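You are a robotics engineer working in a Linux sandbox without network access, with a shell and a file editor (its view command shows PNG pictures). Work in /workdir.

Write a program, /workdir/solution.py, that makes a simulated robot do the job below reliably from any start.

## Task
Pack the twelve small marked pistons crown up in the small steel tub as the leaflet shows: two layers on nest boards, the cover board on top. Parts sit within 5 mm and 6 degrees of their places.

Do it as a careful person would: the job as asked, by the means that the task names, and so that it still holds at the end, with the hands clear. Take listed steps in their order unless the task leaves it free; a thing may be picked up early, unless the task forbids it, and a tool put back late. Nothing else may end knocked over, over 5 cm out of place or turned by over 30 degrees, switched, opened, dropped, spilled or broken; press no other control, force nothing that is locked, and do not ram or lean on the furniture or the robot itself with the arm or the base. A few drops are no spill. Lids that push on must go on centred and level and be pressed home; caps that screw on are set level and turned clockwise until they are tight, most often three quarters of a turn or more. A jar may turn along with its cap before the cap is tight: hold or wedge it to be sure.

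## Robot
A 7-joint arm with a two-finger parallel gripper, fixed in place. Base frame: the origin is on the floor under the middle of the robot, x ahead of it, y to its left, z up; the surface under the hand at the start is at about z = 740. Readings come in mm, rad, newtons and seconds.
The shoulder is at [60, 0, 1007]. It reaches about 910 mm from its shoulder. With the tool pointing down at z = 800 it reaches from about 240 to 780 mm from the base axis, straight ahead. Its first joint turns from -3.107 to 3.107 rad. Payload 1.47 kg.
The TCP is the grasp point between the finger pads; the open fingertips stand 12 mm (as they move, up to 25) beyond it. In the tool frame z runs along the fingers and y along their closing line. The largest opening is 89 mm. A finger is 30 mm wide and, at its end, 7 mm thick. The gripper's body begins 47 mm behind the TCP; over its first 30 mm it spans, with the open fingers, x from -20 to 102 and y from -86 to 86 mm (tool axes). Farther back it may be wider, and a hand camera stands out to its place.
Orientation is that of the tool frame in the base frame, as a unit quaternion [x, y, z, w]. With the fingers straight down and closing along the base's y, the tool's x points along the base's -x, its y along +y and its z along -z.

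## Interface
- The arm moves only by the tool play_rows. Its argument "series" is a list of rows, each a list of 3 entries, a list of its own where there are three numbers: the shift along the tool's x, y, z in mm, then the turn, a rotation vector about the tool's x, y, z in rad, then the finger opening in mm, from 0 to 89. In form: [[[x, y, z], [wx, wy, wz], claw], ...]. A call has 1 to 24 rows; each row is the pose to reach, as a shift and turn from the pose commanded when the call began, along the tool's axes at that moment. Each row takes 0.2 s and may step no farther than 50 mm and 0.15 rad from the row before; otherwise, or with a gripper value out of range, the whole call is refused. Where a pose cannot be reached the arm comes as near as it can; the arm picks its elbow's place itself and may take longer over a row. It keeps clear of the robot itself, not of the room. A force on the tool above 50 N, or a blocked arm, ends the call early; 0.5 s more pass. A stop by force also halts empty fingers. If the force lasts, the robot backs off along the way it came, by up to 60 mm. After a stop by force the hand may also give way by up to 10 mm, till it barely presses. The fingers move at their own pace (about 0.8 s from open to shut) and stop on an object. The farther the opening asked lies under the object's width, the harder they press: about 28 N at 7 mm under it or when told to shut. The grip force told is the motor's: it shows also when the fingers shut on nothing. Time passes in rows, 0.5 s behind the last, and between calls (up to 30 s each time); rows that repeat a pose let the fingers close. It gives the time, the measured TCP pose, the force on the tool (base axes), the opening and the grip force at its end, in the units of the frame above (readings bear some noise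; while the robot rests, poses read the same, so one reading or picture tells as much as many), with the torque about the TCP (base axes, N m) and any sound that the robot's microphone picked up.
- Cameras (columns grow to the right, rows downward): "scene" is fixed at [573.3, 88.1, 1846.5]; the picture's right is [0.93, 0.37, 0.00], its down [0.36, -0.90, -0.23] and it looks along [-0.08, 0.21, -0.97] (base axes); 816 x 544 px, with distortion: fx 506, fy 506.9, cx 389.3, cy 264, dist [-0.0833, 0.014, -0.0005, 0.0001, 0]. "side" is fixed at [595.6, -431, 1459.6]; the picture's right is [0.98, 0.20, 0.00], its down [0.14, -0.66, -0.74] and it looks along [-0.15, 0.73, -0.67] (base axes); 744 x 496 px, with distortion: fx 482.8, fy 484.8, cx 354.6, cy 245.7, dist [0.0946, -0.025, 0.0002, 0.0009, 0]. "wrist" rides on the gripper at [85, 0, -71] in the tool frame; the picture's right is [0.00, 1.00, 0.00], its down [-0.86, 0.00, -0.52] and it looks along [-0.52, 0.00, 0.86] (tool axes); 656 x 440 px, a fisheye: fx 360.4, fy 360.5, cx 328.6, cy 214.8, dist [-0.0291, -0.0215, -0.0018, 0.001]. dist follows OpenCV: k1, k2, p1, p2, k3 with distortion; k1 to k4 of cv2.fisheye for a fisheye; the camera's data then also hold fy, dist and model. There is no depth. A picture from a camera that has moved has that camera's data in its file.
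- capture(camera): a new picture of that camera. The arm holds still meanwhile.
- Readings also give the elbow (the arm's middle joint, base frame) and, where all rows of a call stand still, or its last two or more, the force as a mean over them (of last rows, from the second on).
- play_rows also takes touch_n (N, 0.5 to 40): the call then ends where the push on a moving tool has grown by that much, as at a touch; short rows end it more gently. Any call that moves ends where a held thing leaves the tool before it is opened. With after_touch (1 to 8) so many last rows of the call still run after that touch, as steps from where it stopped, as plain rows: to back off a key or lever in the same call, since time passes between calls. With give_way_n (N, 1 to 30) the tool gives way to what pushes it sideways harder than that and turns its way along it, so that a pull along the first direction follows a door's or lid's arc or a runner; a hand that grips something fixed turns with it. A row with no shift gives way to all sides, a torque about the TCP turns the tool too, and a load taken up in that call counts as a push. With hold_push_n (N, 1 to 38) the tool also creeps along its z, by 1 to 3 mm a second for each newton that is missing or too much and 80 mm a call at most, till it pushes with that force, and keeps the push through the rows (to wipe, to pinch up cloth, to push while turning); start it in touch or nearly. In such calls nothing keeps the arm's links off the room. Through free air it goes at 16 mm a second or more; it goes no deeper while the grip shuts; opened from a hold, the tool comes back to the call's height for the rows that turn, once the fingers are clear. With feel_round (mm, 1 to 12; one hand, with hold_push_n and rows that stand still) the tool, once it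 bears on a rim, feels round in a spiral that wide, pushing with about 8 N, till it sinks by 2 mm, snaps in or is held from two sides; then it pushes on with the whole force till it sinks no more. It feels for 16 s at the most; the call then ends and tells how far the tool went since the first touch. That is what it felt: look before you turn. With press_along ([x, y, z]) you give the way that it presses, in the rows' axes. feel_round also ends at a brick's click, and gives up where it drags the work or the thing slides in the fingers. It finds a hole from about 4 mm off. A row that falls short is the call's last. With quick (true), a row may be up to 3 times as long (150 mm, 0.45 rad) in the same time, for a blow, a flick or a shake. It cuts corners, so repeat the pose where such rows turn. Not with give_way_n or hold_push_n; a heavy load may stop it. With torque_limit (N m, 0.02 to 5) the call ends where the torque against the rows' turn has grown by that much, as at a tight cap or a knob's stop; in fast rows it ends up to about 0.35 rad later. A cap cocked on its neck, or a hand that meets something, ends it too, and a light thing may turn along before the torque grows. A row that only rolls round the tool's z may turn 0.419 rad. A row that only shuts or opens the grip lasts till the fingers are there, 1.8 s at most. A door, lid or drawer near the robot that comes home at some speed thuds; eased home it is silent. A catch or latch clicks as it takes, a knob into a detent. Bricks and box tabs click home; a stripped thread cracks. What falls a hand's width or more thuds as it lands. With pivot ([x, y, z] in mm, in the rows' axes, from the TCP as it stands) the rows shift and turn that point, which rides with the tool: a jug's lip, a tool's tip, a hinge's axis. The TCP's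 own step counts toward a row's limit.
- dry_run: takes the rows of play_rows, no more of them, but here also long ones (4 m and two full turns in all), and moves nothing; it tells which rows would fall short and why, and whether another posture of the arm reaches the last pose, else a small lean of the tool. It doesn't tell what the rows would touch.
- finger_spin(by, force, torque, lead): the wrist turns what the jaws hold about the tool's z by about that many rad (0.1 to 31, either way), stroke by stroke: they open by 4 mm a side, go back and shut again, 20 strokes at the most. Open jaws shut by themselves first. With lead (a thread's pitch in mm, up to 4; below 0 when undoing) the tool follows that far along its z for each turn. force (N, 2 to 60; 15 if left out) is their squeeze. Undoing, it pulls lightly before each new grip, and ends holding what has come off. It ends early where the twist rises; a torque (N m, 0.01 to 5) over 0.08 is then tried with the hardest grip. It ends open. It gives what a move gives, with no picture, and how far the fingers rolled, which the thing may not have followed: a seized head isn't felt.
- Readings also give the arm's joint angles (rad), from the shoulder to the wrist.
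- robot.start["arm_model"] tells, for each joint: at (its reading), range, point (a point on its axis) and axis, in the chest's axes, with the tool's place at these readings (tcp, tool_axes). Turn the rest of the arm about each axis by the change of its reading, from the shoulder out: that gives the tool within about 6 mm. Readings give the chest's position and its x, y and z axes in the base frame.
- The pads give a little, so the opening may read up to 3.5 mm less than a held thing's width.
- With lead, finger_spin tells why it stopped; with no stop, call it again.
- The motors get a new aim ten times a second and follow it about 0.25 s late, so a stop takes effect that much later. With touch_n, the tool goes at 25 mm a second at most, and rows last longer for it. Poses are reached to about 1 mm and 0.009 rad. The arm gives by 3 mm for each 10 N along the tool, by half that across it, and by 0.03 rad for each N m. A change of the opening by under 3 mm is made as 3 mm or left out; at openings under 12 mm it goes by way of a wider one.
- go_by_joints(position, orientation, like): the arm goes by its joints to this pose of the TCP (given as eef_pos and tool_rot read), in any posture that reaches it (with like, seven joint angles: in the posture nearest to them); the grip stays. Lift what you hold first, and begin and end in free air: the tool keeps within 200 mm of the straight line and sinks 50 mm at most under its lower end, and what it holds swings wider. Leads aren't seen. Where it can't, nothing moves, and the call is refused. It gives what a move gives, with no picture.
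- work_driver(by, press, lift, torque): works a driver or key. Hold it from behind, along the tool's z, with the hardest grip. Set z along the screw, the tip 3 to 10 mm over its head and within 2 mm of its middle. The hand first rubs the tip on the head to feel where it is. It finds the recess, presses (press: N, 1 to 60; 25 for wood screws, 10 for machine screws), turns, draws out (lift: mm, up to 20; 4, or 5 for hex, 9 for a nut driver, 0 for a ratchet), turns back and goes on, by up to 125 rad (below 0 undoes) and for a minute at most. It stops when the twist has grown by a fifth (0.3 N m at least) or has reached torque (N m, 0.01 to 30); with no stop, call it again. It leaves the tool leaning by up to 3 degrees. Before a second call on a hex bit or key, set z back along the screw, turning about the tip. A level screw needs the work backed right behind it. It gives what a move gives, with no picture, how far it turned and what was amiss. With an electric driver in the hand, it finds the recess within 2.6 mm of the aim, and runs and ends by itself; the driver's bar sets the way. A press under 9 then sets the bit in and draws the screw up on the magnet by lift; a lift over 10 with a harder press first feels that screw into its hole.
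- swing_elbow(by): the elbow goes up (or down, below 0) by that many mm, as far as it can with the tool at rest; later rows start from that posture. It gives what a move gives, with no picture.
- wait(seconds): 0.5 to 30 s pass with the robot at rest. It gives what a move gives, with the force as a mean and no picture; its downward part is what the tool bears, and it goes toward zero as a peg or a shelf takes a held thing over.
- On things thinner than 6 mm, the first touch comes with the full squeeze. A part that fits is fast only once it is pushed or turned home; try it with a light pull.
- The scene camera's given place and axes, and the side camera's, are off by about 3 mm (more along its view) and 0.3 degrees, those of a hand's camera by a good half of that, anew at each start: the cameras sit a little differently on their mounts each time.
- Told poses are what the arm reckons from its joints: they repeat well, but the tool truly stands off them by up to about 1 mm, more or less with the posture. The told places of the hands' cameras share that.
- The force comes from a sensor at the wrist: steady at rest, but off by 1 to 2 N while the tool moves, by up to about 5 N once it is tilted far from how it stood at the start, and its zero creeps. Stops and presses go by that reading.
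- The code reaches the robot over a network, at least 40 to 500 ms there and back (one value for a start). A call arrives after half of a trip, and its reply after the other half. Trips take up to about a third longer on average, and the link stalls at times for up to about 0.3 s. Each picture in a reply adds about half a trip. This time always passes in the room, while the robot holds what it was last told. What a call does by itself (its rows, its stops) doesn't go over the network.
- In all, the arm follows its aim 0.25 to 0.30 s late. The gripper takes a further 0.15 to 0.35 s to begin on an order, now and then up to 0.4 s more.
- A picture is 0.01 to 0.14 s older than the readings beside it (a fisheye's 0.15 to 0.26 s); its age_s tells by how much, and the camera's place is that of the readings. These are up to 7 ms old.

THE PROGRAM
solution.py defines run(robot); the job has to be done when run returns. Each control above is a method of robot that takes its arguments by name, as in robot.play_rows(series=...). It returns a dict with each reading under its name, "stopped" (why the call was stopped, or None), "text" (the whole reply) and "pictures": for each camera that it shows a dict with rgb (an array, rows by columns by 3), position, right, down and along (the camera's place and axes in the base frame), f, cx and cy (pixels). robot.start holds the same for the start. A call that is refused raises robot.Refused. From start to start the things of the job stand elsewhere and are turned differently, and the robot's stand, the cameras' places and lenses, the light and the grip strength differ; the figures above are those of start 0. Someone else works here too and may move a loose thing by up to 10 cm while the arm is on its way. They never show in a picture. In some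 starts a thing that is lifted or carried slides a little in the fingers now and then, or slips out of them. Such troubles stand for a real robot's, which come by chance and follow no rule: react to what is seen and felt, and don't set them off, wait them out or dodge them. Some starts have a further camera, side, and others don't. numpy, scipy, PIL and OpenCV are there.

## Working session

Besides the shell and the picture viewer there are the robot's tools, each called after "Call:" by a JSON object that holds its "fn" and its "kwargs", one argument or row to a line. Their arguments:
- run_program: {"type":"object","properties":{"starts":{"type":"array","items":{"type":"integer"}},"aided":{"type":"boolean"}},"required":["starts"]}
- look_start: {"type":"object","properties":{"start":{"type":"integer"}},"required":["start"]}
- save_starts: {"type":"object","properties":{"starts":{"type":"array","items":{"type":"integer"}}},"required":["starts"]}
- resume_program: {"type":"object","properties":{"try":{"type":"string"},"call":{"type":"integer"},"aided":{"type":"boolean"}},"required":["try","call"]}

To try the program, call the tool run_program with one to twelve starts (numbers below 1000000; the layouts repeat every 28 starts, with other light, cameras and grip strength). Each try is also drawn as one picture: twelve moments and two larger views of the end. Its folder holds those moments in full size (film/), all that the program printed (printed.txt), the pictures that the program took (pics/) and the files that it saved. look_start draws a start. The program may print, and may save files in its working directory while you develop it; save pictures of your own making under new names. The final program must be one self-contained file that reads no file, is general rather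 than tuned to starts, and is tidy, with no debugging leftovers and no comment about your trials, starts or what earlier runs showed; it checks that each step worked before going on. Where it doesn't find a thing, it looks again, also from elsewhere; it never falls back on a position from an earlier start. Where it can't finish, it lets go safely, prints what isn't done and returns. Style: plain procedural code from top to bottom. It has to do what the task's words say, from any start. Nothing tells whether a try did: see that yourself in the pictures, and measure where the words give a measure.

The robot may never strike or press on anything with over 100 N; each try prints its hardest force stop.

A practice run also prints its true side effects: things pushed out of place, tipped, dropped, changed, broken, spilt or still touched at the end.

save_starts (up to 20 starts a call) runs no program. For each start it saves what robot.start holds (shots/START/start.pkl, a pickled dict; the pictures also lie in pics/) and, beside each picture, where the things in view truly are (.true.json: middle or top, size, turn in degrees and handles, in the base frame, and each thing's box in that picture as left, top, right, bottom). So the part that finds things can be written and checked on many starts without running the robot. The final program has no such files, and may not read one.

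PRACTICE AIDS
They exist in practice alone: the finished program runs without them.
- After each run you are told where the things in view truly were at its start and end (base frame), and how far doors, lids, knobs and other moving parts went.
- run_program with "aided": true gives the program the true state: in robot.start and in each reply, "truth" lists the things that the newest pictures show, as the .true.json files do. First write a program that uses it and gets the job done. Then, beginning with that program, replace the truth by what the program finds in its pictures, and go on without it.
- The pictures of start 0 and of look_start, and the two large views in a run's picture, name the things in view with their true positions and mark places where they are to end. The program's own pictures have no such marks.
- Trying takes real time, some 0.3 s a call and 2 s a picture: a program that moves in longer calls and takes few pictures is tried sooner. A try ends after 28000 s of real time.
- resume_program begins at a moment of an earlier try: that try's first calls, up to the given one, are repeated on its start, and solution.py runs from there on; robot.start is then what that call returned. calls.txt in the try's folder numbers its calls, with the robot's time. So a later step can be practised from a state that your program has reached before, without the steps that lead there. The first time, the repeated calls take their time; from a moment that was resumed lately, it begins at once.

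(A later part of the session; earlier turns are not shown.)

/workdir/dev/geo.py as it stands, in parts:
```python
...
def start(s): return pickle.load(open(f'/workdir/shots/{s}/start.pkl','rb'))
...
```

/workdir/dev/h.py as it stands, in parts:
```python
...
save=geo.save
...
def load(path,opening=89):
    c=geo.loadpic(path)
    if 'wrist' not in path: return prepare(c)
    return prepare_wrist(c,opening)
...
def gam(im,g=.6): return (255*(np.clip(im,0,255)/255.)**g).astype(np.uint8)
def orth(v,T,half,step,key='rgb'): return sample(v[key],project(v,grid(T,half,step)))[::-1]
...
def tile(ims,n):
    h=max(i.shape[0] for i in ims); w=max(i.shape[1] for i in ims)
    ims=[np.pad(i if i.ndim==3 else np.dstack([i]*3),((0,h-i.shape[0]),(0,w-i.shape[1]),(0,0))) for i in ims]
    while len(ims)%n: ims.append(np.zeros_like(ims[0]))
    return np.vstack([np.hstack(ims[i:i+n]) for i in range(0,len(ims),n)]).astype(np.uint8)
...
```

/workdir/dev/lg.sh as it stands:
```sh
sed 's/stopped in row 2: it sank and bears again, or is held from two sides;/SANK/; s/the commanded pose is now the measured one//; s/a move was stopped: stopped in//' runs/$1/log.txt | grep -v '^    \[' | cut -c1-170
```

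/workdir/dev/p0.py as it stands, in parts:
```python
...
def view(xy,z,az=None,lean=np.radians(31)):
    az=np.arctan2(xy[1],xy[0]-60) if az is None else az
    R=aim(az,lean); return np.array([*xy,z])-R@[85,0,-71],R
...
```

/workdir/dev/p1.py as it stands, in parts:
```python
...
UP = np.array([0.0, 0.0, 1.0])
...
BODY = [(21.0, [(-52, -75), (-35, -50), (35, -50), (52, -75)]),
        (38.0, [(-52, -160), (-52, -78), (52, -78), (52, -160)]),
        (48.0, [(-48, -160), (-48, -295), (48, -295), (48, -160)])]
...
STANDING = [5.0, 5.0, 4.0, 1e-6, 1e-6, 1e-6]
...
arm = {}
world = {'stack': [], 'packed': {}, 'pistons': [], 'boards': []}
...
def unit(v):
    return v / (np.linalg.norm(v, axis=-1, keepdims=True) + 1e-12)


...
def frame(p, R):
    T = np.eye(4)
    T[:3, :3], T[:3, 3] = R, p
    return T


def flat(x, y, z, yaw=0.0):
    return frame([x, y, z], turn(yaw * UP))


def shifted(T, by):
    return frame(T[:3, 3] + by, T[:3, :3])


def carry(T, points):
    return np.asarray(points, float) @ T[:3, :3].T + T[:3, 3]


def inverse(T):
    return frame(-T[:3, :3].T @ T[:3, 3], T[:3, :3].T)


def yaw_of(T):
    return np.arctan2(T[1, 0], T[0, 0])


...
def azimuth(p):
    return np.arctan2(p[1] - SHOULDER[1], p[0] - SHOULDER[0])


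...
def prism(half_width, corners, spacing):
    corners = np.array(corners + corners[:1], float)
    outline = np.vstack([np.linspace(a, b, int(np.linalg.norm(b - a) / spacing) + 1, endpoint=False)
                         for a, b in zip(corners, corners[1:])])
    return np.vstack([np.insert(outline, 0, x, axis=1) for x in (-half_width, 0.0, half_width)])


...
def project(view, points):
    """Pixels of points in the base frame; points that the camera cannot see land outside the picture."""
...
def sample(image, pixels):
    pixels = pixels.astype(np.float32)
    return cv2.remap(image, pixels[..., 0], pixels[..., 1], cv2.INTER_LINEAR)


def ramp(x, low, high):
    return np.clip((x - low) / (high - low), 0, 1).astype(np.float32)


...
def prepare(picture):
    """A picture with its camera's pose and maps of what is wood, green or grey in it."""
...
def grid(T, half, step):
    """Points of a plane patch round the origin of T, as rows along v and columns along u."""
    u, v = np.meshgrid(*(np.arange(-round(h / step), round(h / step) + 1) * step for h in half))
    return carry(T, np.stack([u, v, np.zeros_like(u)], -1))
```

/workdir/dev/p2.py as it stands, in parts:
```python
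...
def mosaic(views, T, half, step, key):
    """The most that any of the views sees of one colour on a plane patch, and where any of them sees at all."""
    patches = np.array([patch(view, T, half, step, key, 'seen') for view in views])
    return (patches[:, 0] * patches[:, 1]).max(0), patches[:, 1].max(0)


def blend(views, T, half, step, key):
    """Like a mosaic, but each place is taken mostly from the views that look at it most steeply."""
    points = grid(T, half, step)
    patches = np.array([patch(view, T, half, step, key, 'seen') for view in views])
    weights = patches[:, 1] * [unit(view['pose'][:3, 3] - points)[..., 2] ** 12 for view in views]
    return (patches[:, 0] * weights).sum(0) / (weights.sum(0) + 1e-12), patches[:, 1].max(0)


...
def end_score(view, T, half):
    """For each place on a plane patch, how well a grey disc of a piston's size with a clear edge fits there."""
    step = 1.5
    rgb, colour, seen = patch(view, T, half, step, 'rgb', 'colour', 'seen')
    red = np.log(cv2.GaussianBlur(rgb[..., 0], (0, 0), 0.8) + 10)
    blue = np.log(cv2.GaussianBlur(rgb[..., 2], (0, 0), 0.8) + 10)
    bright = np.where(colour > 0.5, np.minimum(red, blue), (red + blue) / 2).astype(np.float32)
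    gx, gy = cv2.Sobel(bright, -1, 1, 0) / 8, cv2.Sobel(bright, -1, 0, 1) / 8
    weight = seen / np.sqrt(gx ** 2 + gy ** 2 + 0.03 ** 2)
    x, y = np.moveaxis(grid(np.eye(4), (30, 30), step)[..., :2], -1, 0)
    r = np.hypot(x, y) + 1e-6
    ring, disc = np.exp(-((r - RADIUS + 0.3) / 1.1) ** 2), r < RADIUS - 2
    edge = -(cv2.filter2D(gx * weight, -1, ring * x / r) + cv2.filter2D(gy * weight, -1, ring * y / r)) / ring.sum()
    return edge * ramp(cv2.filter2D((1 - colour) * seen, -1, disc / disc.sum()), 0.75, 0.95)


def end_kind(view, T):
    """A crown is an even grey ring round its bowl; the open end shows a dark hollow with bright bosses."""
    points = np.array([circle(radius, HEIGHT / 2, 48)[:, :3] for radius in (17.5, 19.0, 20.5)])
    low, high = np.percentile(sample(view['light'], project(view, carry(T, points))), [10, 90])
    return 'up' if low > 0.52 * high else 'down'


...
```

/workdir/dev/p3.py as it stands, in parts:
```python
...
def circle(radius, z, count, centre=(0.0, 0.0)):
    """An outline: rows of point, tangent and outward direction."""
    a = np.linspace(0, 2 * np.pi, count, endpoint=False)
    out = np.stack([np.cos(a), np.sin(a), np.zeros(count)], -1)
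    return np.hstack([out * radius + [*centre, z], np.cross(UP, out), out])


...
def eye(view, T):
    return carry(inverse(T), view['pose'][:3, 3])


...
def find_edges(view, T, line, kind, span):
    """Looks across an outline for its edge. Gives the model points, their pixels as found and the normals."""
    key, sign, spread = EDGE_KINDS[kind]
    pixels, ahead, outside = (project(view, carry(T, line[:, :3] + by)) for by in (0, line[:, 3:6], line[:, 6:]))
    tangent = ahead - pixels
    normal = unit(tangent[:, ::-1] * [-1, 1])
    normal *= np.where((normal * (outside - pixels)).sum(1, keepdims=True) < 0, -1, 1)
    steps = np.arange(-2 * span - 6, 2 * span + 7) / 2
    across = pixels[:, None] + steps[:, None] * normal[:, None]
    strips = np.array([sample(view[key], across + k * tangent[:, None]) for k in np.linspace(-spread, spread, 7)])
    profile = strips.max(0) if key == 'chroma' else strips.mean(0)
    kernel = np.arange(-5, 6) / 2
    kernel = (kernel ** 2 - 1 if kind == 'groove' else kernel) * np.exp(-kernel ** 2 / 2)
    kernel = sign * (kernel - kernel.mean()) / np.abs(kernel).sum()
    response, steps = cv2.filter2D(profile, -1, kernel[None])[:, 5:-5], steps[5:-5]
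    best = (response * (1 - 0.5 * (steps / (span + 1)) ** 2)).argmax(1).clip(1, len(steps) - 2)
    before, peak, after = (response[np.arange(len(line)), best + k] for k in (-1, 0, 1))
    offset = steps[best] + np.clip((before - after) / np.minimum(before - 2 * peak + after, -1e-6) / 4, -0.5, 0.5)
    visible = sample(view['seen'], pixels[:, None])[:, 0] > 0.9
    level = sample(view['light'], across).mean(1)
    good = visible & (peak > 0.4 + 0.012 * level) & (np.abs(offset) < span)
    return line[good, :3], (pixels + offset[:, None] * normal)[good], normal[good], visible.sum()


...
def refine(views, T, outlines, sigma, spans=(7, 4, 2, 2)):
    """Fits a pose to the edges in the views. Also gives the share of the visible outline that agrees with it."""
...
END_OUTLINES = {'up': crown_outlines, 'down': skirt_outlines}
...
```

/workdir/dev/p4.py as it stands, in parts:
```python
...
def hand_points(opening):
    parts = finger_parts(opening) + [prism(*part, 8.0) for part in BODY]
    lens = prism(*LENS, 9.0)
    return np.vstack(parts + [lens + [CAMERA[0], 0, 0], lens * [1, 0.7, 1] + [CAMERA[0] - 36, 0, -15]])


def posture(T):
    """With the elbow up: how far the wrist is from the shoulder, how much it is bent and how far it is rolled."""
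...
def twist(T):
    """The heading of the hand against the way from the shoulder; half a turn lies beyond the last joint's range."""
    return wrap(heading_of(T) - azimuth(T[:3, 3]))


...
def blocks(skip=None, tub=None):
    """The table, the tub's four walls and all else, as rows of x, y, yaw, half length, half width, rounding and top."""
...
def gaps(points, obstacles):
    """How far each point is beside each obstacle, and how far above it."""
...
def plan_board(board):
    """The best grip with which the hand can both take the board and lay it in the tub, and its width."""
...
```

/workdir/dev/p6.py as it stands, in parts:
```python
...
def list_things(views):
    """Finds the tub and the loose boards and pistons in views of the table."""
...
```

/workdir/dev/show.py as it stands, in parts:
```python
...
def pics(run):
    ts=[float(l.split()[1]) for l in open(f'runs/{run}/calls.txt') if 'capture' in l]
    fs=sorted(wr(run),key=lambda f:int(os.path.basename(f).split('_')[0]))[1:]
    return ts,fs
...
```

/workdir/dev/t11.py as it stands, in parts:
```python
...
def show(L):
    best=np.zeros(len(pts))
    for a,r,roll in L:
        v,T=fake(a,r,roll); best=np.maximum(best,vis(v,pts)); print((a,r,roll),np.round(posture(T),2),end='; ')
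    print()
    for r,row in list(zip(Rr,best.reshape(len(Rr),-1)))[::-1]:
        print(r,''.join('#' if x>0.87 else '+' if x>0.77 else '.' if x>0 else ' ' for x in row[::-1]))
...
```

View /workdir/runs/018_start52/film.png

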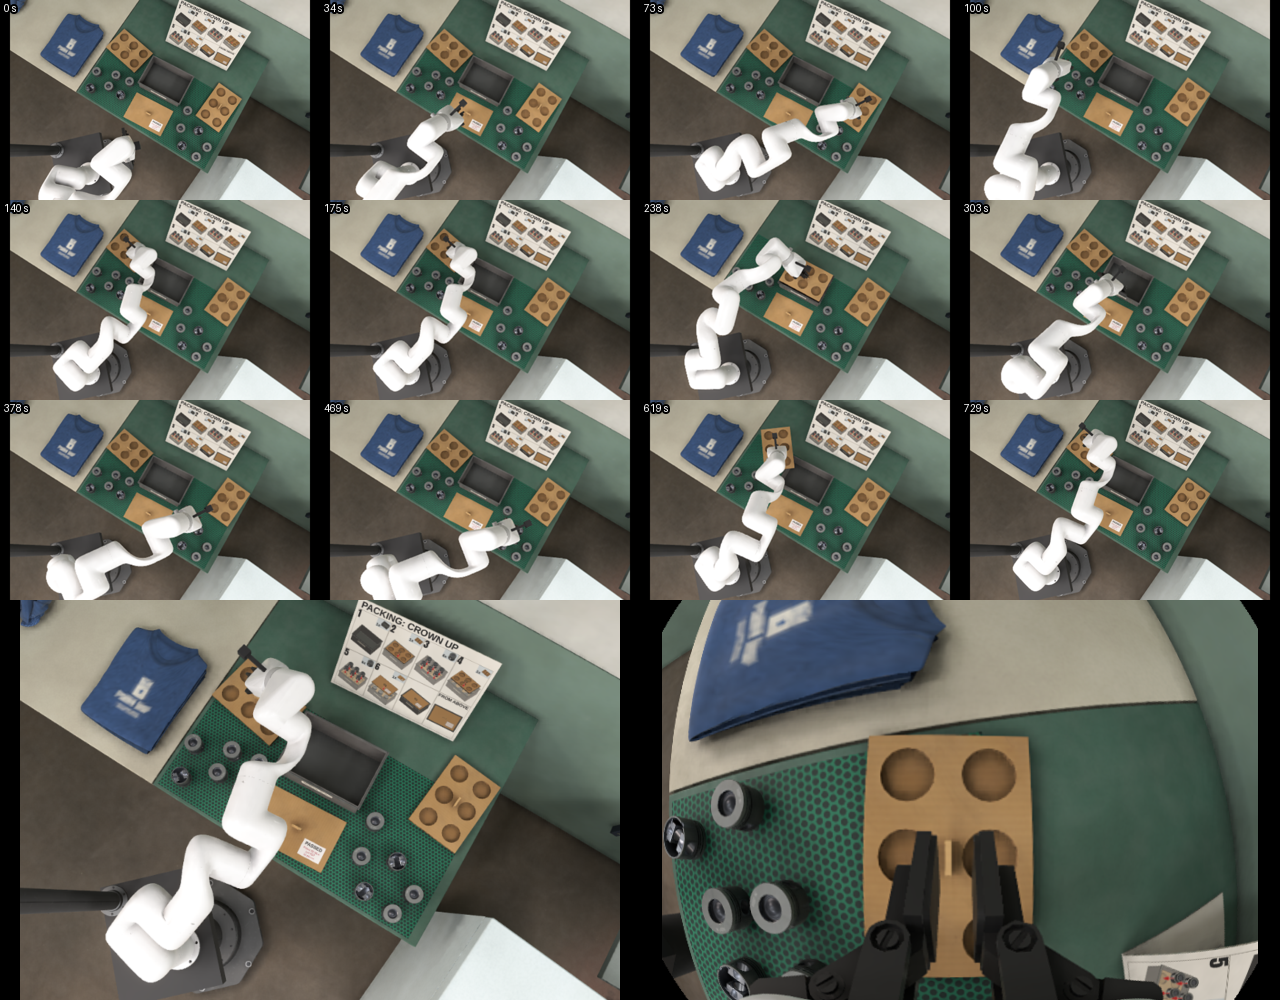

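```bash
cd /workdir && cat dev/h.py; grep -n "t1[45][0-9]\." runs/018_start52/trace.txt | cut -c1-260; ls runs/018_start52/state_* | head -3; python3 - <<'E'
exec(open('dev/h.py').read())
import pickle,glob
f=sorted(glob.glob('runs/018_start52/state_*.pkl'),key=lambda s:int(s.split('_')[-1][:-4]))[1]
w,a=pickle.load(open(f,'rb'));world.update(w);arm.update(a)
print(f, world['tub'][:3,3], np.degrees(yaw_of(world['tub'])))
for b in world['boards']:
    if b['kind']=='nest':
        c,g,wd,tool=plan_board(b)
        print(b['pose'][:3,3],c,wd,tool[:3,3] if tool is not None else None, np.degrees(twist(tool)) if tool is not None else '')
        if tool is None: continue
        H=hand_points(wd+10)
        for dz in (0,15):
            P=carry(shifted(tool,dz*UP),H); G=np.maximum(*gaps(P,blocks(b)))
            i,j=np.unravel_index(G.argmin(),G.shape); print(dz,G.min(),H[i],j, carry(inverse(world['tub']),P[i]))
        print(posture(tool))
E
```

```text
import sys,glob,json,pickle,os,time
sys.path.insert(0,'/workdir/dev')
src=''.join(open(f).read()+'\n\n' for f in sorted(glob.glob('/workdir/dev/p[1-6].py')))
exec(compile(src,'sol','exec'))
import geo
dbg=print
save=geo.save
arm['mount']=np.eye(4)
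CAMAX=Rotation.from_matrix(np.column_stack([[0,1,0],[-0.857,0,-0.515],[-0.515,0,0.857]])).as_matrix()
def load(path,opening=89):
    c=geo.loadpic(path)
    if 'wrist' not in path: return prepare(c)
    return prepare_wrist(c,opening)
arm['camera']=frame(CAMERA,CAMAX)
def gam(im,g=.6): return (255*(np.clip(im,0,255)/255.)**g).astype(np.uint8)
def orth(v,T,half,step,key='rgb'): return sample(v[key],project(v,grid(T,half,step)))[::-1]
def wr(run): return sorted(glob.glob(f'/workdir/runs/{run}/pics/*wrist.png'))
S9=(1,2,4,7,8,10,12,14,15,18,26,27)
def tile(ims,n):
    h=max(i.shape[0] for i in ims); w=max(i.shape[1] for i in ims)
    ims=[np.pad(i if i.ndim==3 else np.dstack([i]*3),((0,h-i.shape[0]),(0,w-i.shape[1]),(0,0))) for i in ims]
    while len(ims)%n: ims.append(np.zeros_like(ims[0]))
    return np.vstack([np.hstack(ims[i:i+n]) for i in range(0,len(ims),n)]).astype(np.uint8)
def draw(v,T,outl,span=2,k=2,o=None,g=.6):
    if o is None: o=cv2.resize(gam(v['rgb'],g),None,fx=k,fy=k,interpolation=cv2.INTER_CUBIC)
    e=gather(v,T,outl,span); m=misfit(v,T,e)
    for line,kind in outl(v,T):
        for q in project(v,carry(T,line[:,:3])): cv2.circle(o,tuple(((q+.5)*k).astype(int)),1,(0,0,255),-1)
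    for q,x in zip(e[1],m): cv2.circle(o,tuple(((q+.5)*k).astype(int)),1,(0,255,0) if abs(x)<1 else (255,0,0),-1)
    return o
def ps(T): return f"({T[0,3]:.1f},{T[1,3]:.1f},{T[2,3]:.1f} yaw {np.degrees(yaw_of(T)):.1f} tilt {np.degrees(np.arccos(min(1,abs(T[2,2])))):.1f})"
51:51 play pack_board>travel>glide t145.3 [561.3, 477.4, 923.1] h-44 l40 w6.0 F[0.2, 0.5, -0.5] e[111.0, 213.0, 1208.0] n24 miss[-0.2, 0.2, 0.3]
52:52 play pack_board>travel>glide t147.4 [598.4, 417.3, 921.9] h-80 l40 w6.0 F[0.3, 0.1, -0.3] e[155.0, 249.0, 1139.0] n7 miss[0.5, -0.7, -0.9]
54:54 play pack_board>come_down>glide t148.9 [597.5, 417.3, 922.2] h-80 l40 w6.0 F[0.1, 0.3, -0.3] e[152.0, 249.0, 1142.0] n2 miss[-0.7, 0.1, 0.7]
55:55 play pack_board>come_down>glide t150.5 [598.6, 416.8, 898.8] h-80 l41 w6.0 F[0.1, 0.4, -0.4] e[151.0, 253.0, 1134.0] n1 miss[0.4, -0.4, -0.7]
56:56 play pack_board>feel_down t155.5 [598.1, 416.9, 803.4] h-80 l41 w6.0 F[0.5, -1.6, 0.8] e[158.0, 266.0, 1098.0] n22 miss[-0.1, -0.3, 10.9] ["stopped in row 22: the force on the tool changed by as much as was asked; the commanded pose now lies on the row's
57:57 play pack_board>feel_down t156.9 [598.9, 417.0, 802.3] h-80 l40 w6.0 F[1.8, -1.2, 1.6] e[159.0, 266.0, 1097.0] n15 miss[0.7, -0.2, 16.8] ["stopped in row 4: the force on the tool changed by as much as was asked; the commanded pose now lies on the row's l
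runs/018_start52/state_112.pkl
runs/018_start52/state_147.pkl
runs/018_start52/state_182.pkl
runs/018_start52/state_42.pkl [609.14311449 407.97448737 848.        ] -41.978320247587654
[443.08295164 670.84787328 752.        ] 2.540014855039127 6.0 [597.52944016 418.42353233 787.61807384] -79.87621496463916
0 7.172011442377158 [ -38.           52.         -115.27272727] 3 [-118.82798856  -52.            3.49617684]
15 12.785663722162667 [ -38.          -52.         -107.81818182] 3 [-114.0362991    52.           12.78566372]
(np.float64(601.1847892276907), np.float64(1.145388593452084), np.float64(-1.980832530657484))
[943.08295164 214.84787328 752.        ] inf 6.0 [609.14311449 407.97448737 783.77174773] -78.5880576033915
0 18.680839391876475 [-15.           8.          25.09090834] 0 [-15.          -8.         -89.31916061]
15 22.99999999999995 [103. -18. -60.] 1 [103.          18.          10.77174773]
(np.float64(608.5706948354924), np.float64(1.0654684400716827), np.float64(-1.3716203579261457))
```

```bash
cd /workdir && ls runs/018_start52/film runs/018_start52/pics | head -30; python3 - <<'E'
exec(open('dev/h.py').read())
ims=[]
for s in range(28):
    st=pickle.load(open(f'shots/{s}/start.pkl','rb'))
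    T=frame(st['eef_pos'],Rotation.from_quat(st['tool_rot']).as_matrix())
    for cam in ('side','scene'):
        if cam not in st['pictures']: continue
        v=prepare(st['pictures'][cam])
        e=eye(v,T); q=project(v,carry(T,[0,0,-110.]))
        h,w=v['light'].shape
        if 50<q[0]<w-50 and 50<q[1]<h-50:
            print(s,cam,np.round(unit(e+[0,0,110]),2),round(np.linalg.norm(e)),np.round(q))
E
```

```text
runs/018_start52/film:
00_0s.png
01_34s.png
02_73s.png
03_100s.png
04_140s.png
05_175s.png
06_238s.png
07_303s.png
08_378s.png
09_469s.png
10_619s.png
11_729s.png

runs/018_start52/pics:
000_scene.json
000_scene.png
000_side.json
000_side.png
000_wrist.json
000_wrist.png
004_wrist.json
004_wrist.png
006_wrist.json
006_wrist.png
009_wrist.json
009_wrist.png
011_wrist.json
011_wrist.png
014_wrist.json
0 scene [-0.49 -0.35 -0.8 ] 938 [209.  92.]
1 side [ 0.77  0.37 -0.52] 888 [424.  72.]
1 scene [ 0.1  -0.28 -0.96] 841 [408. 246.]
2 side [-0.67 -0.35 -0.65] 860 [204. 102.]
2 scene [-0.09  0.05 -0.99] 871 [347. 408.]
3 scene [ 0.18 -0.04 -0.98] 840 [365. 346.]
4 side [-0.37 -0.65 -0.66] 958 [344.  60.]
4 scene [ 0.23 -0.23 -0.95] 1239 [349. 223.]
5 scene [ 0.02 -0.21 -0.98] 787 [411. 262.]
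6 scene [-0.52 -0.27 -0.81] 1071 [148. 148.]
7 side [-0.47 -0.52 -0.71] 699 [236. 187.]
8 scene [-0.15 -0.46 -0.87] 944 [283. 130.]
9 scene [ 0.21  0.37 -0.91] 873 [664. 395.]
10 side [-0.41 -0.45 -0.79] 765 [247. 262.]
10 scene [ 0.38  0.5  -0.78] 1047 [580.  95.]
11 side [ 0.46  0.59 -0.67] 795 [489. 146.]
11 scene [-0.17  0.04 -0.99] 867 [383. 397.]
12 side [ 0.05 -0.88 -0.47] 1182 [194. 133.]
12 scene [ 0.03  0.02 -1.  ] 848 [407. 395.]
13 side [ 0.69  0.37 -0.62] 950 [553. 135.]
13 scene [-0.18 -0.09 -0.98] 898 [297. 358.]
14 scene [ 0.18  0.19 -0.97] 824 [471. 276.]
15 side [-0.42 -0.49 -0.77] 994 [194. 224.]
15 scene [ 0.38  0.21 -0.9 ] 756 [630. 367.]
16 side [ 0.8   0.41 -0.43] 995 [445.  65.]
16 scene [ 0.25 -0.19 -0.95] 1281 [413. 261.]
17 side [-0.13 -0.88 -0.46] 1414 [287. 162.]
17 scene [-0.22  0.42 -0.88] 893 [201. 107.]
18 side [ 0.59  0.75 -0.3 ] 669 [555.  67.]
18 scene [-0.28  0.01 -0.96] 831 [399. 494.]
19 scene [-0.25 -0.35 -0.9 ] 894 [260. 174.]
21 scene [-0.12 -0.06 -0.99] 902 [334. 373.]
22 scene [-0.3  -0.47 -0.83] 951 [191. 130.]
23 side [-0.53 -0.77 -0.36] 1380 [272.  75.]
23 scene [ 0.02  0.05 -1.  ] 878 [417. 327.]
24 side [ 0.89  0.31 -0.33] 1231 [579.  83.]
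24 scene [-0.14 -0.21 -0.97] 1125 [301. 345.]
25 scene [ 0.11 -0.18 -0.98] 1228 [381. 286.]
26 side [ 0.54  0.59 -0.61] 819 [642. 123.]
26 scene [-0.42 -0.06 -0.91] 780 [160. 360.]
27 side [-0.37 -0.88 -0.29] 923 [266.  57.]
27 scene [ 0.16 -0.07 -0.98] 881 [406. 308.]
```

```bash
cd /workdir && python3 - <<'E'
exec(open('dev/h.py').read())
ims=[]
for s in (18,27,12,4,10,7):
    st=pickle.load(open(f'shots/{s}/start.pkl','rb'))
    T=frame(st['eef_pos'],Rotation.from_quat(st['tool_rot']).as_matrix())
    v=prepare(st['pictures']['side'])
    # plane y=0 of the tool
    P=grid(np.eye(4),(150,150),0.7); Q=np.stack([P[...,0],0*P[...,0],P[...,1]-110],-1)
    im=gam(sample(v['rgb'],project(v,carry(T,Q))),.7).copy()
    e=eye(v,T)
    for part in BODY:
        X=prism(*part,12.); X=e+(X-e)*(e[1]/(e[1]-X[:,1:2]))
        for x in X: cv2.circle(im,(int((x[0]+150)/.7),int((x[2]+260)/.7)),1,(255,0,0),-1)
    cv2.circle(im,(int((-58+150)/.7),int((-109+260)/.7)),3,(0,255,255),-1)
    ims.append(im)
save('v/a.png',tile(ims,3))
E
```

```text
(no output)
```

View /workdir/v/a.png

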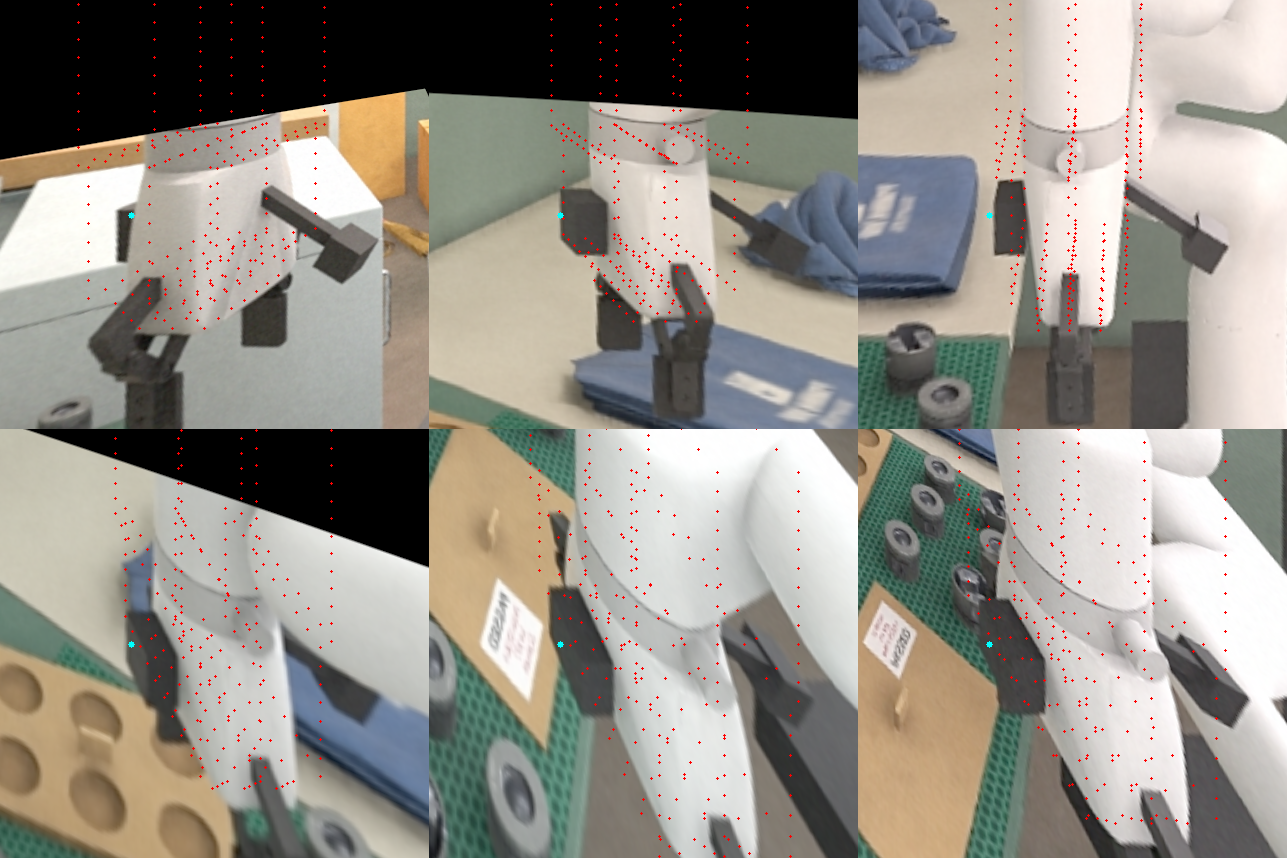

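```bash
cd /workdir && ls dev; cat dev/sv.py; cat dev/show.py; ls shots/0/pics; sh dev/lg.sh 018_start48 | head; grep -n "find_label" runs/018_start48/trace.txt | head -8 | cut -c1-200
```

```text
base.py
cl.py
elb.py
geo.py
h.py
lg.sh
m1.py
m2.py
m3.py
p0.py
p1.py
p2.py
p3.py
p4.py
p5.py
p6.py
p7.py
show.py
sv.py
t1.py
t10.py
t11.py
t12.py
t2.py
t3.py
t4.py
t5.py
t6.py
t7.py
t8.py
t9.py
worlds.pkl
x1.py
def offline_survey(fs,ahead=None):
    views=[load(f,14) for f in fs]
    world.clear(); world.update({'stack': [], 'packed': {}, 'pistons': [], 'boards': []})
    world['ahead']=azimuth(views[1]['pose'][:3,3])
    middle=polar(world['ahead'],520,0)
    tub,score=detect_tub(views,middle,450)
    set_tub(flat(*refine(views, tub, tub_outlines, LEVEL)[0][:2, 3], RIM, yaw_of(tub)))
    map_table(views)
    outside=[without_tub(v) for v in views]
    world['boards']=detect_boards(outside,middle,620)
    found=[detect_standing(view, flat(*view['pose'][:2, 3], TABLE + HEIGHT / 2), (420, 420)) for view in outside]
    for piston in sorted(sum(found, []), key=lambda p: -p['steepness']):
        if all(apart(piston['pose'], other['pose']) > 40 for other in world['pistons']):
            world['pistons'].append(piston)
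    return views
import sys
exec(open('dev/h.py').read())
def pics(run):
    ts=[float(l.split()[1]) for l in open(f'runs/{run}/calls.txt') if 'capture' in l]
    fs=sorted(wr(run),key=lambda f:int(os.path.basename(f).split('_')[0]))[1:]
    return ts,fs
def pic(run,t,k=0):
    ts,fs=pics(run); i=max([j for j in range(len(ts)) if ts[j]<=t],default=0)+k
    return fs[i],ts[i]
if __name__=='__main__':
    ims=[]
    args=sys.argv[1:]
    n=2
    if args[0].startswith('-'): n=int(args[0][1:]); args=args[1:]
    for a in args:
        run,t,ks=a.split(':')
        for k in ks.split(','):
            f,tt=pic(run,float(t),int(k))
            im=gam(geo.loadpic(f)['rgb'],.7).copy()
            cv2.putText(im,run[4:]+f' {tt:.0f}s '+os.path.basename(f)[:3],(5,15),0,.55,(255,255,0),2)
            ims.append(im)
    o=tile(ims,n)
    if o.shape[1]>1400: o=cv2.resize(o,None,fx=1400/o.shape[1],fy=1400/o.shape[1],interpolation=cv2.INTER_AREA)
    save('v/a.png',o)
000_scene.json
000_scene.png
000_side.json
000_side.png
000_wrist.json
000_wrist.png
tub 0.94 0.90 fallen? [ 61. 467. 766.] [ 63. 468. 767.] [0.19 0.02 0.98] 0.91
3 loose boards and uududuuduuuf in 5 views

Trouble: 42.2 the label of the tub is not to be seen
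tub 0.95 0.86 3 loose boards and uududuuuudud in 5 views

Trouble: 86.4 the label of the tub is not to be seen
tub 0.93 0.74 fallen? [ 61. 467. 766.] [ 64. 468. 768.] [ 0.19 -0.01  0.98] 0.9
3 loose boards and uuduududuuuf in 5 views

12:12 play find_label>look_down>travel>glide t37.4 [359.4, 206.8, 1095.5] h0 l31 w14.0 F[0.1, -0.2, 0.0] e[-30.0, -167.0, 1236.0] n16 miss[0.4, -0.3, 0.1]
13:REFUSED ['find_label', 'look_down', 'go_elbow_up'] it found no way there; nothing moved [0]
14:13 capt find_label>look_down>look
15:14 play find_label>look_down>travel>glide t39.8 [361.8, 202.1, 1095.4] h0 l31 w14.0 F[-0.1, -0.1, 0.1] e[-31.0, -168.0, 1235.0] n3 miss[-0.6, -0.0, 0.0]
16:REFUSED ['find_label', 'look_down', 'go_elbow_up'] it found no way there; nothing moved [0]
17:15 capt find_label>look_down>look
18:16 play find_label>look_down>travel>glide t42.2 [366.3, 195.6, 1095.1] h-0 l31 w14.0 F[0.0, -0.1, 0.0] e[-35.0, -165.0, 1236.0] n3 miss[-0.0, -0.5, -0.3]
19:REFUSED ['find_label', 'look_down', 'go_elbow_up'] it found no way there; nothing moved [0]
```

View /workdir/runs/018_start46/film.png

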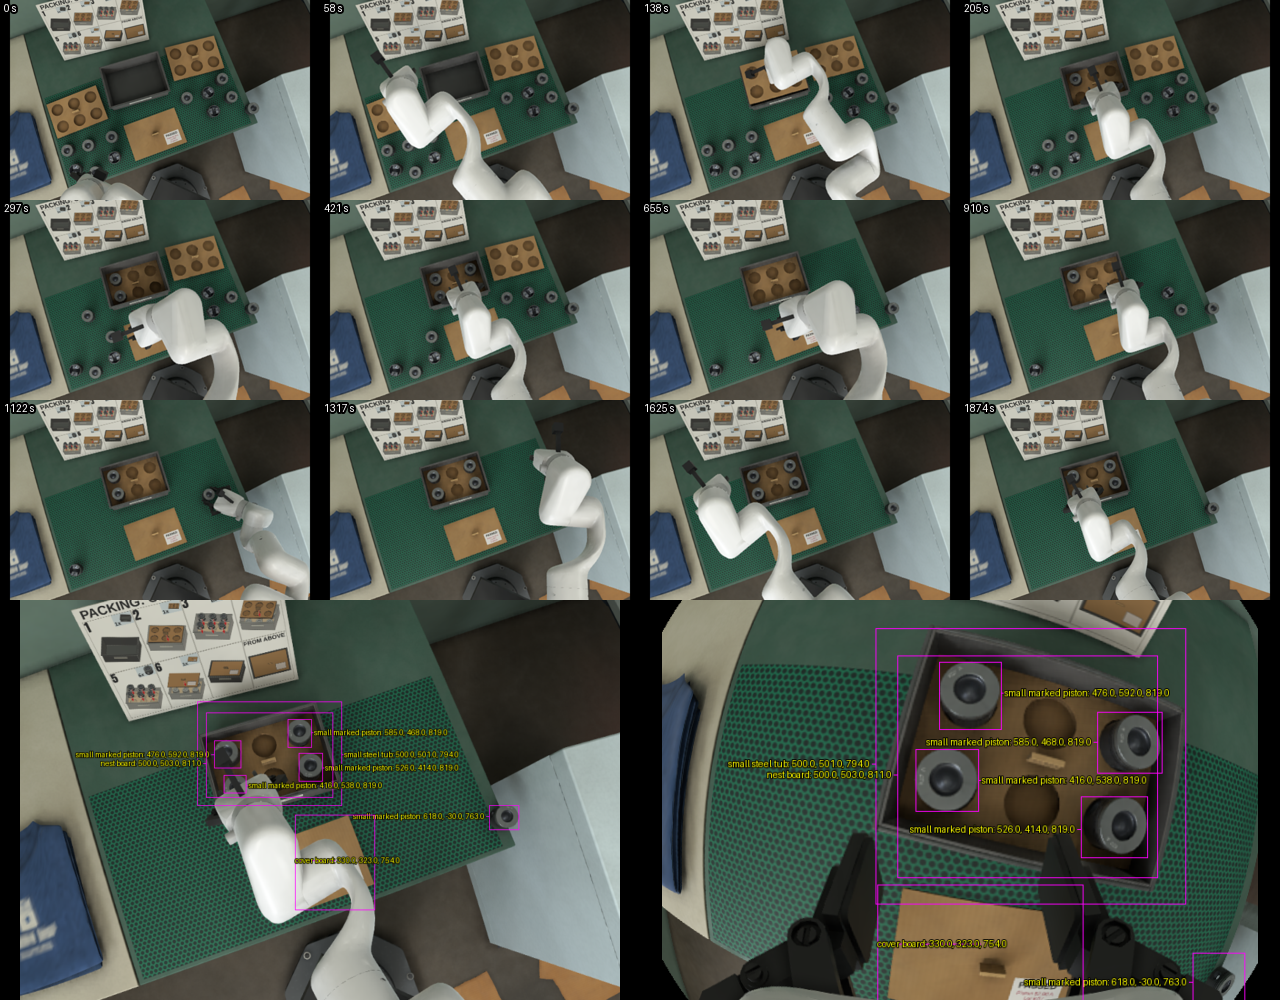

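```bash
cd /workdir && grep -h -B1 "made out in the hand" runs/018_start50/log.txt runs/018_start54/log.txt | cut -c1-120; grep -n "t6[234][0-9]\.\|t65[0-9]\." runs/018_start46/trace.txt | cut -c1-250; T1=$(grep "made out in the hand" runs/018_start50/log.txt | awk '{print $2+1}'); T2=$(grep "made out in the hand" runs/018_start54/log.txt | awk '{print $2+1}'); python3 dev/show.py -2 018_start46:638.5:0 018_start50:$T1:0 018_start54:$T2:0 017_start41:196.5:0
```

```text
pocket 5 lean 0 tw 4
Trouble: 378.6 the piston cannot be made out in the hand
--
pocket 5 lean 0 tw 10
Trouble: 492.2 the piston cannot be made out in the hand
243:242 play pack_piston>take_piston>travel>glide t621.0 [98.4, 437.8, 899.7] h35 l5 w69.1 F[0.8, 0.6, 0.3] e[51.0, 36.0, 1302.0] n13 miss[0.3, 0.5, -1.0]
245:244 play pack_piston>take_piston>take>come_down>glide t623.0 [70.7, 487.4, 899.4] h31 l5 w69.1 F[0.6, 0.3, 0.6] e[82.0, 77.0, 1294.0] n3 miss[-0.4, 0.7, 1.4]
246:245 play pack_piston>take_piston>take>come_down>glide t626.3 [70.9, 485.7, 836.6] h31 l5 w69.1 F[0.4, 0.3, 0.4] e[105.0, 107.0, 1281.0] n3 miss[-0.2, -1.0, -0.8]
247:246 play pack_piston>take_piston>take>feel_down t629.2 [71.8, 486.9, 787.5] h32 l5 w69.1 F[0.4, 0.5, 0.4] e[122.0, 137.0, 1264.0] n10 miss[0.7, 0.2, 0.1]
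248:247 play pack_piston>take_piston>take>grasp>set_fingers t630.8 [71.6, 487.4, 788.0] h32 l5 w51.6 F[0.4, 0.4, 0.8] e[122.0, 136.0, 1264.0] n1 miss[-0.2, 0.5, 0.5]
249:248 play pack_piston>carry_low>glide t634.0 [339.5, 667.4, 803.7] h25 l5 w52.0 F[-0.2, -0.7, 2.9] e[196.0, 250.0, 1096.0] n9 miss[0.8, -0.9, -0.3]
250:249 play pack_piston>aim_at_pocket>travel>glide t637.5 [471.2, 531.2, 926.2] h35 l6 w52.0 F[0.3, 0.3, -1.1] e[225.0, 154.0, 1201.0] n12 miss[0.3, -0.2, -1.0]
252:251 play let_go>travel>glide t641.7 [70.9, 488.2, 926.8] h32 l5 w52.0 F[0.6, 0.4, -1.0] e[75.0, 68.0, 1296.0] n12 miss[-0.7, 0.8, 0.2]
253:252 play let_go>come_down>glide t642.9 [71.7, 486.8, 926.7] h31 l5 w52.0 F[0.5, 0.5, -1.1] e[74.0, 67.0, 1297.0] n2 miss[0.1, -0.6, 0.1]
254:253 play let_go>come_down>glide t645.6 [71.1, 488.2, 879.0] h32 l5 w40.0 F[0.4, 0.5, 0.1] e[92.0, 88.0, 1290.0] n3 miss[-0.5, 0.8, 41.0] ['stopped in row 2: the held thing left the tool; the commanded pose is now the measured one']
255:254 play let_go>set_fingers t647.0 [70.9, 487.9, 878.8] h32 l5 w47.2 F[0.5, 0.5, 0.3] e[92.0, 88.0, 1290.0] n1 miss[-0.2, -0.3, -0.2] ['heard: thud']
256:255 play let_go t648.6 [71.1, 487.6, 959.8] h32 l5 w47.2 F[0.5, 0.5, 0.0] e[66.0, 57.0, 1299.0] n4 miss[0.2, -0.3, -0.2]
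257:256 go_b go_home>go_elbow_up t650.5 [474.8, 376.0, 1141.4] h-0 l31 w47.2 F[0.9, -0.3, 0.1] e[72.0, 12.0, 1304.0]
258:257 play survey>look_down>travel>glide t655.2 [334.2, 368.0, 1143.8] h79 l31 w13.9 F[2.7, 1.1, 1.7] e[86.0, 15.0, 1303.0] n15 miss[-1.4, 1.3, -1.6]
260:259 play survey>look_down>travel>glide t659.6 [299.0, 496.3, 1145.7] h-0 l31 w13.9 F[1.5, 0.4, 0.6] e[51.0, 12.0, 1304.0] n14 miss[0.4, -0.1, 0.3]
```

View /workdir/v/a.png

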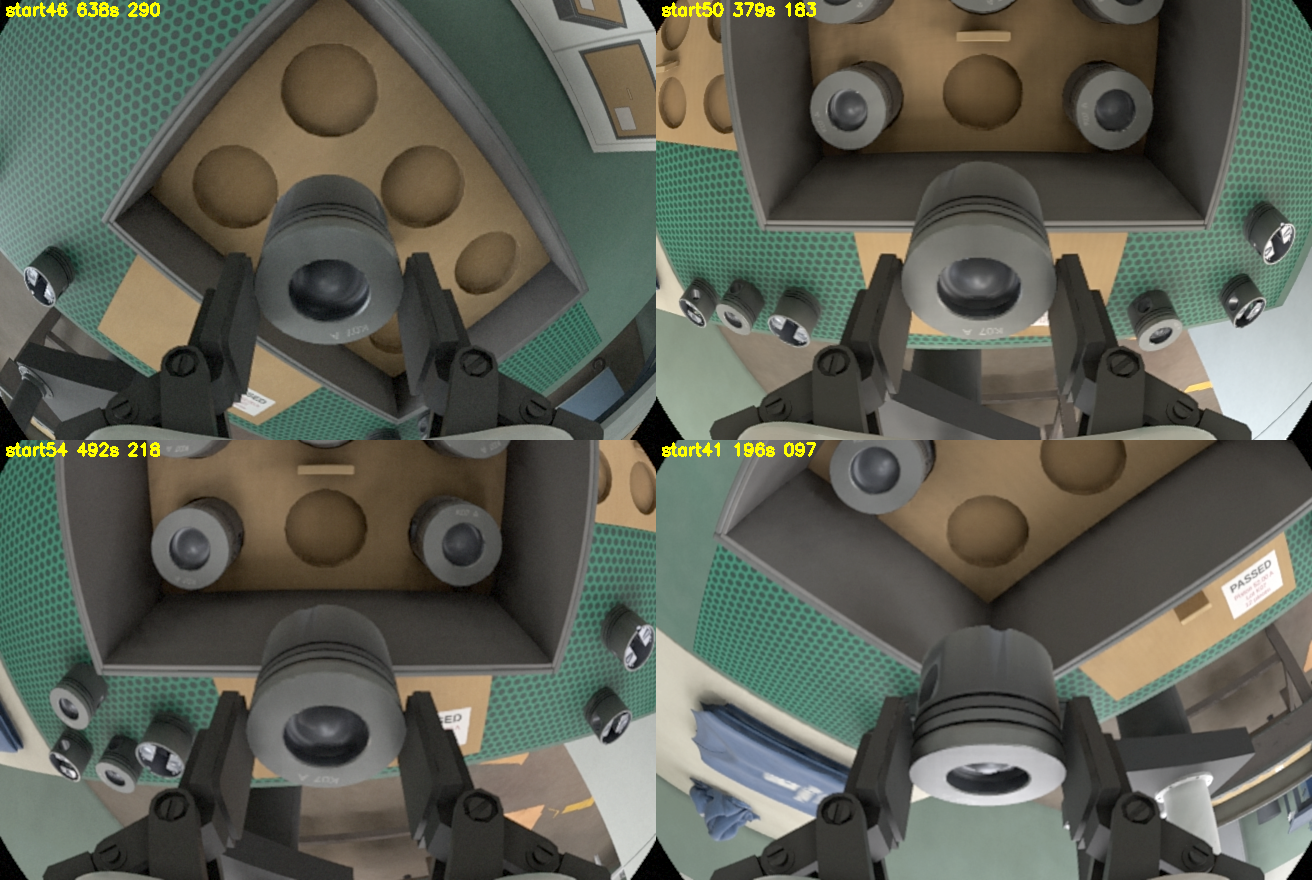

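```bash
cd /workdir && python3 dev/show.py -2 018_start46:985.5:0,-2 018_start46:24:0,-1
```

```text
(no output)
```

View /workdir/v/a.png

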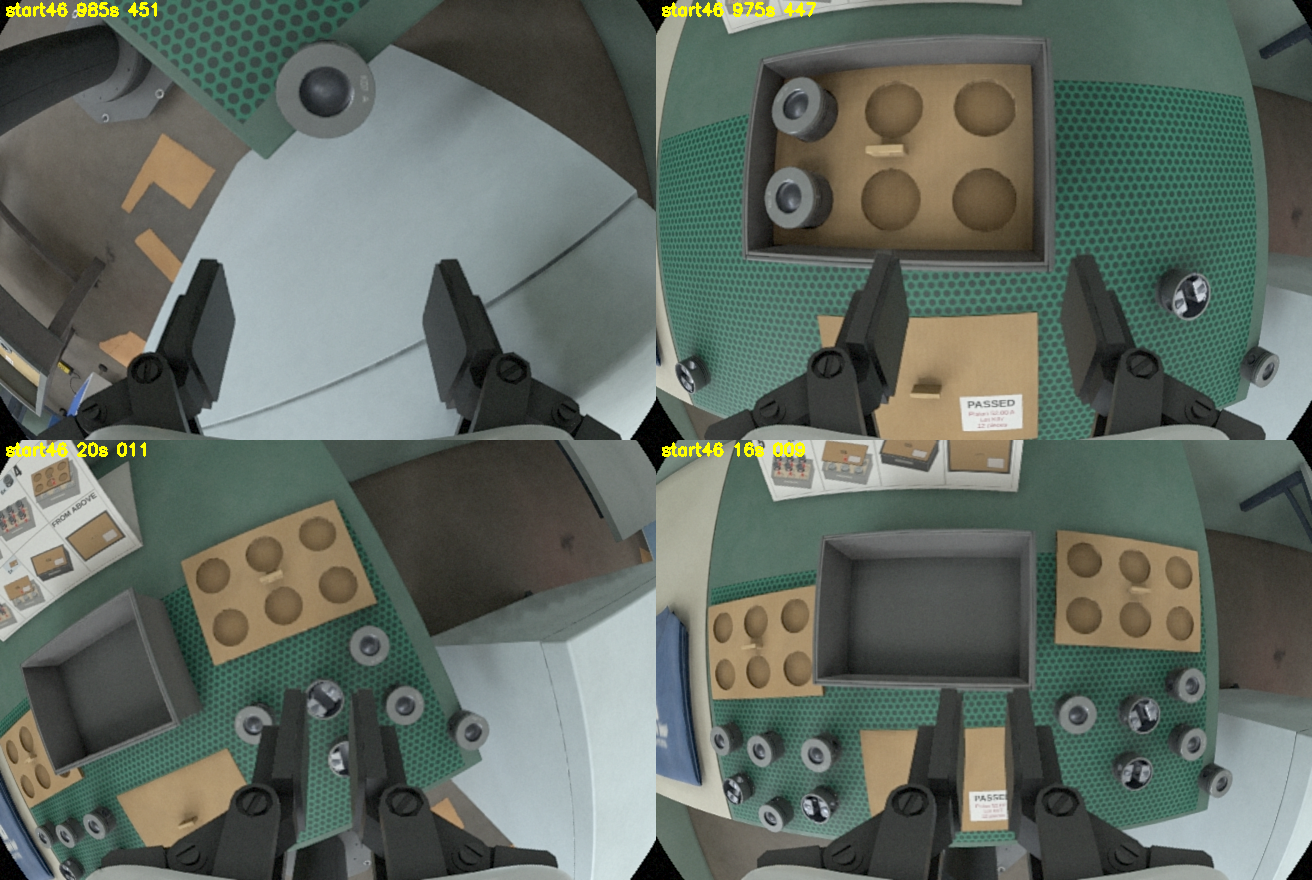

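```bash
cd /workdir && python3 - <<'E'
p=open('dev/p2.py').read()
old=p[p.index("    edge = -(cv2.filter2D(gx * weight"):p.index("def end_kind")]
new='''    lighter = -(cv2.filter2D(gx * weight, -1, ring * x / r) + cv2.filter2D(gy * weight, -1, ring * y / r))
    either = (cv2.filter2D((gx ** 2 - gy ** 2) * weight ** 2, -1, ring * (x ** 2 - y ** 2) / r ** 2)
              + cv2.filter2D(2 * gx * gy * weight ** 2, -1, ring * 2 * x * y / r ** 2))
    grey = cv2.filter2D((1 - colour) * seen, -1, disc / disc.sum())
    return np.maximum(lighter, either) / ring.sum() * ramp(grey, 0.75, 0.95)


'''
p=p.replace(old,new)
open('dev/p2.py','w').write(p)
p=open('dev/p3.py').read()
p=p.replace('''    kernel = np.arange(-5, 6) / 2
''','''    if kind == 'face':
        paler = profile[:, -6:].min(1) > 1.15 * profile[:, :6].max(1)
        profile[paler & (sample(view['colour'], across[:, -3:]).max(1) < 0.3)] *= -1
    kernel = np.arange(-5, 6) / 2
''')
open('dev/p3.py','w').write(p)
E
cat > dev/reg.py <<'E'
exec(open('dev/show.py').read().split("if __name__")[0])
import sys
def first_survey(run,n=5):
    ts,fs=pics(run)
    world.clear(); world.update({'stack': [], 'packed': {}, 'pistons': [], 'boards': []})
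    views=[load(f,14) for f in fs[:n]]
    world['ahead']=azimuth(views[2]['pose'][:3,3])
    list_things(views)
    return views
if __name__=='__main__':
    for run in sys.argv[1:]:
        t=time.time(); first_survey(run)
        print(run,len(world['boards']),len(world['pistons']),''.join(sorted(p['kind'][0] for p in world['pistons'])),round(time.time()-t,1))
E
python3 dev/reg.py $(cd runs; ls -d 017_* 018_*) 2>&1 | grep -v "^fallen" | cut -c1-200
```

```text
tub 0.90 0.78 017_start40 3 12 dddduuuuuuuu 5.5
tub 0.91 0.98 017_start41 3 12 dddduuuuuuuu 5.9
tub 0.76 0.62 017_start42 3 12 dddduuuuuuuu 5.6
tub 0.68 0.80 017_start43 3 12 dddduuuuuuuu 4.9
tub 0.76 0.87 017_start44 3 12 dddduuuuuuuu 5.3
tub 0.85 0.83 017_start45 3 12 dddduuuuuuuu 5.5
tub 0.78 0.80 018_start46 3 12 dddduuuuuuuu 5.3
tub 0.72 0.81 fallen? [ 46. 518. 766.] [ 47. 520. 767.] [ 0.15 -0.    0.99] 0.94
018_start47 3 12 dddfuuuuuuuu 5.9
tub 0.94 0.90 fallen? [ 61. 466. 766.] [ 63. 468. 768.] [0.19 0.03 0.98] 0.91
018_start48 3 12 dddfuuuuuuuu 7.2
tub 0.80 0.96 018_start49 3 12 dddduuuuuuuu 5.2
tub 0.49 0.77 018_start50 3 12 dddduuuuuuuu 4.9
tub 0.84 0.83 018_start51 3 12 dddduuuuuuuu 5.5
tub 0.85 0.78 018_start52 3 12 dddduuuuuuuu 5.4
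tub 0.77 0.80 018_start53 3 12 dddduuuuuuuu 5.0
tub 0.89 0.66 018_start54 3 12 dddduuuuuuuu 5.0
tub 0.60 0.87 018_start55 3 12 dddduuuuuuuu 5.2
```

```bash
cd /workdir && python3 - <<'E'
exec(open('dev/reg.py').read().split("if __name__=='__main__':\n    for run")[0])
ims=[]
for run in ('018_start50','018_start55'):
    views=first_survey(run)
    T=flat(*world['tub'][:3,3])
    c,s=mosaic(views,T,(220,220),1.5,'colour')
    ims.append((c*255).astype(np.uint8))
    c,s=blend(views,T,(220,220),1.5,'colour')
    ims.append((c*255).astype(np.uint8))
    ims.append(gam(orth(views[2],T,(220,220),1.5)[::-1]))
    ims.append(gam(orth(views[1],T,(220,220),1.5)[::-1]))
views=first_survey('018_start48')
P=flat(63,466,786)
for v in views[:2]:
    sc=end_score(v,P,(60,60)); print(sc.max())
    i=np.unravel_index(sc.argmax(),sc.shape); pt=grid(P,(60,60),1.5)[i]-[0,0,23]
    k=end_kind(v,flat(*pt)); print(pt,k,refine([v], flat(*pt), END_OUTLINES[k], STANDING, (3, 2, 2))[1])
    ims.append(gam(orth(v,P,(60,60),.41)[::-1]))
save('v/a.png',tile(ims,4))
E
```

```text
tub 0.49 0.77 tub 0.60 0.87 tub 0.94 0.90 fallen? [ 61. 466. 766.] [ 63. 468. 768.] [0.19 0.03 0.98] 0.91
0.7646196040317943
[ 61.5 467.5 763. ] down 0.55
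0.7314623515173303
[ 63. 466. 763.] down 0.6666666666666666
```

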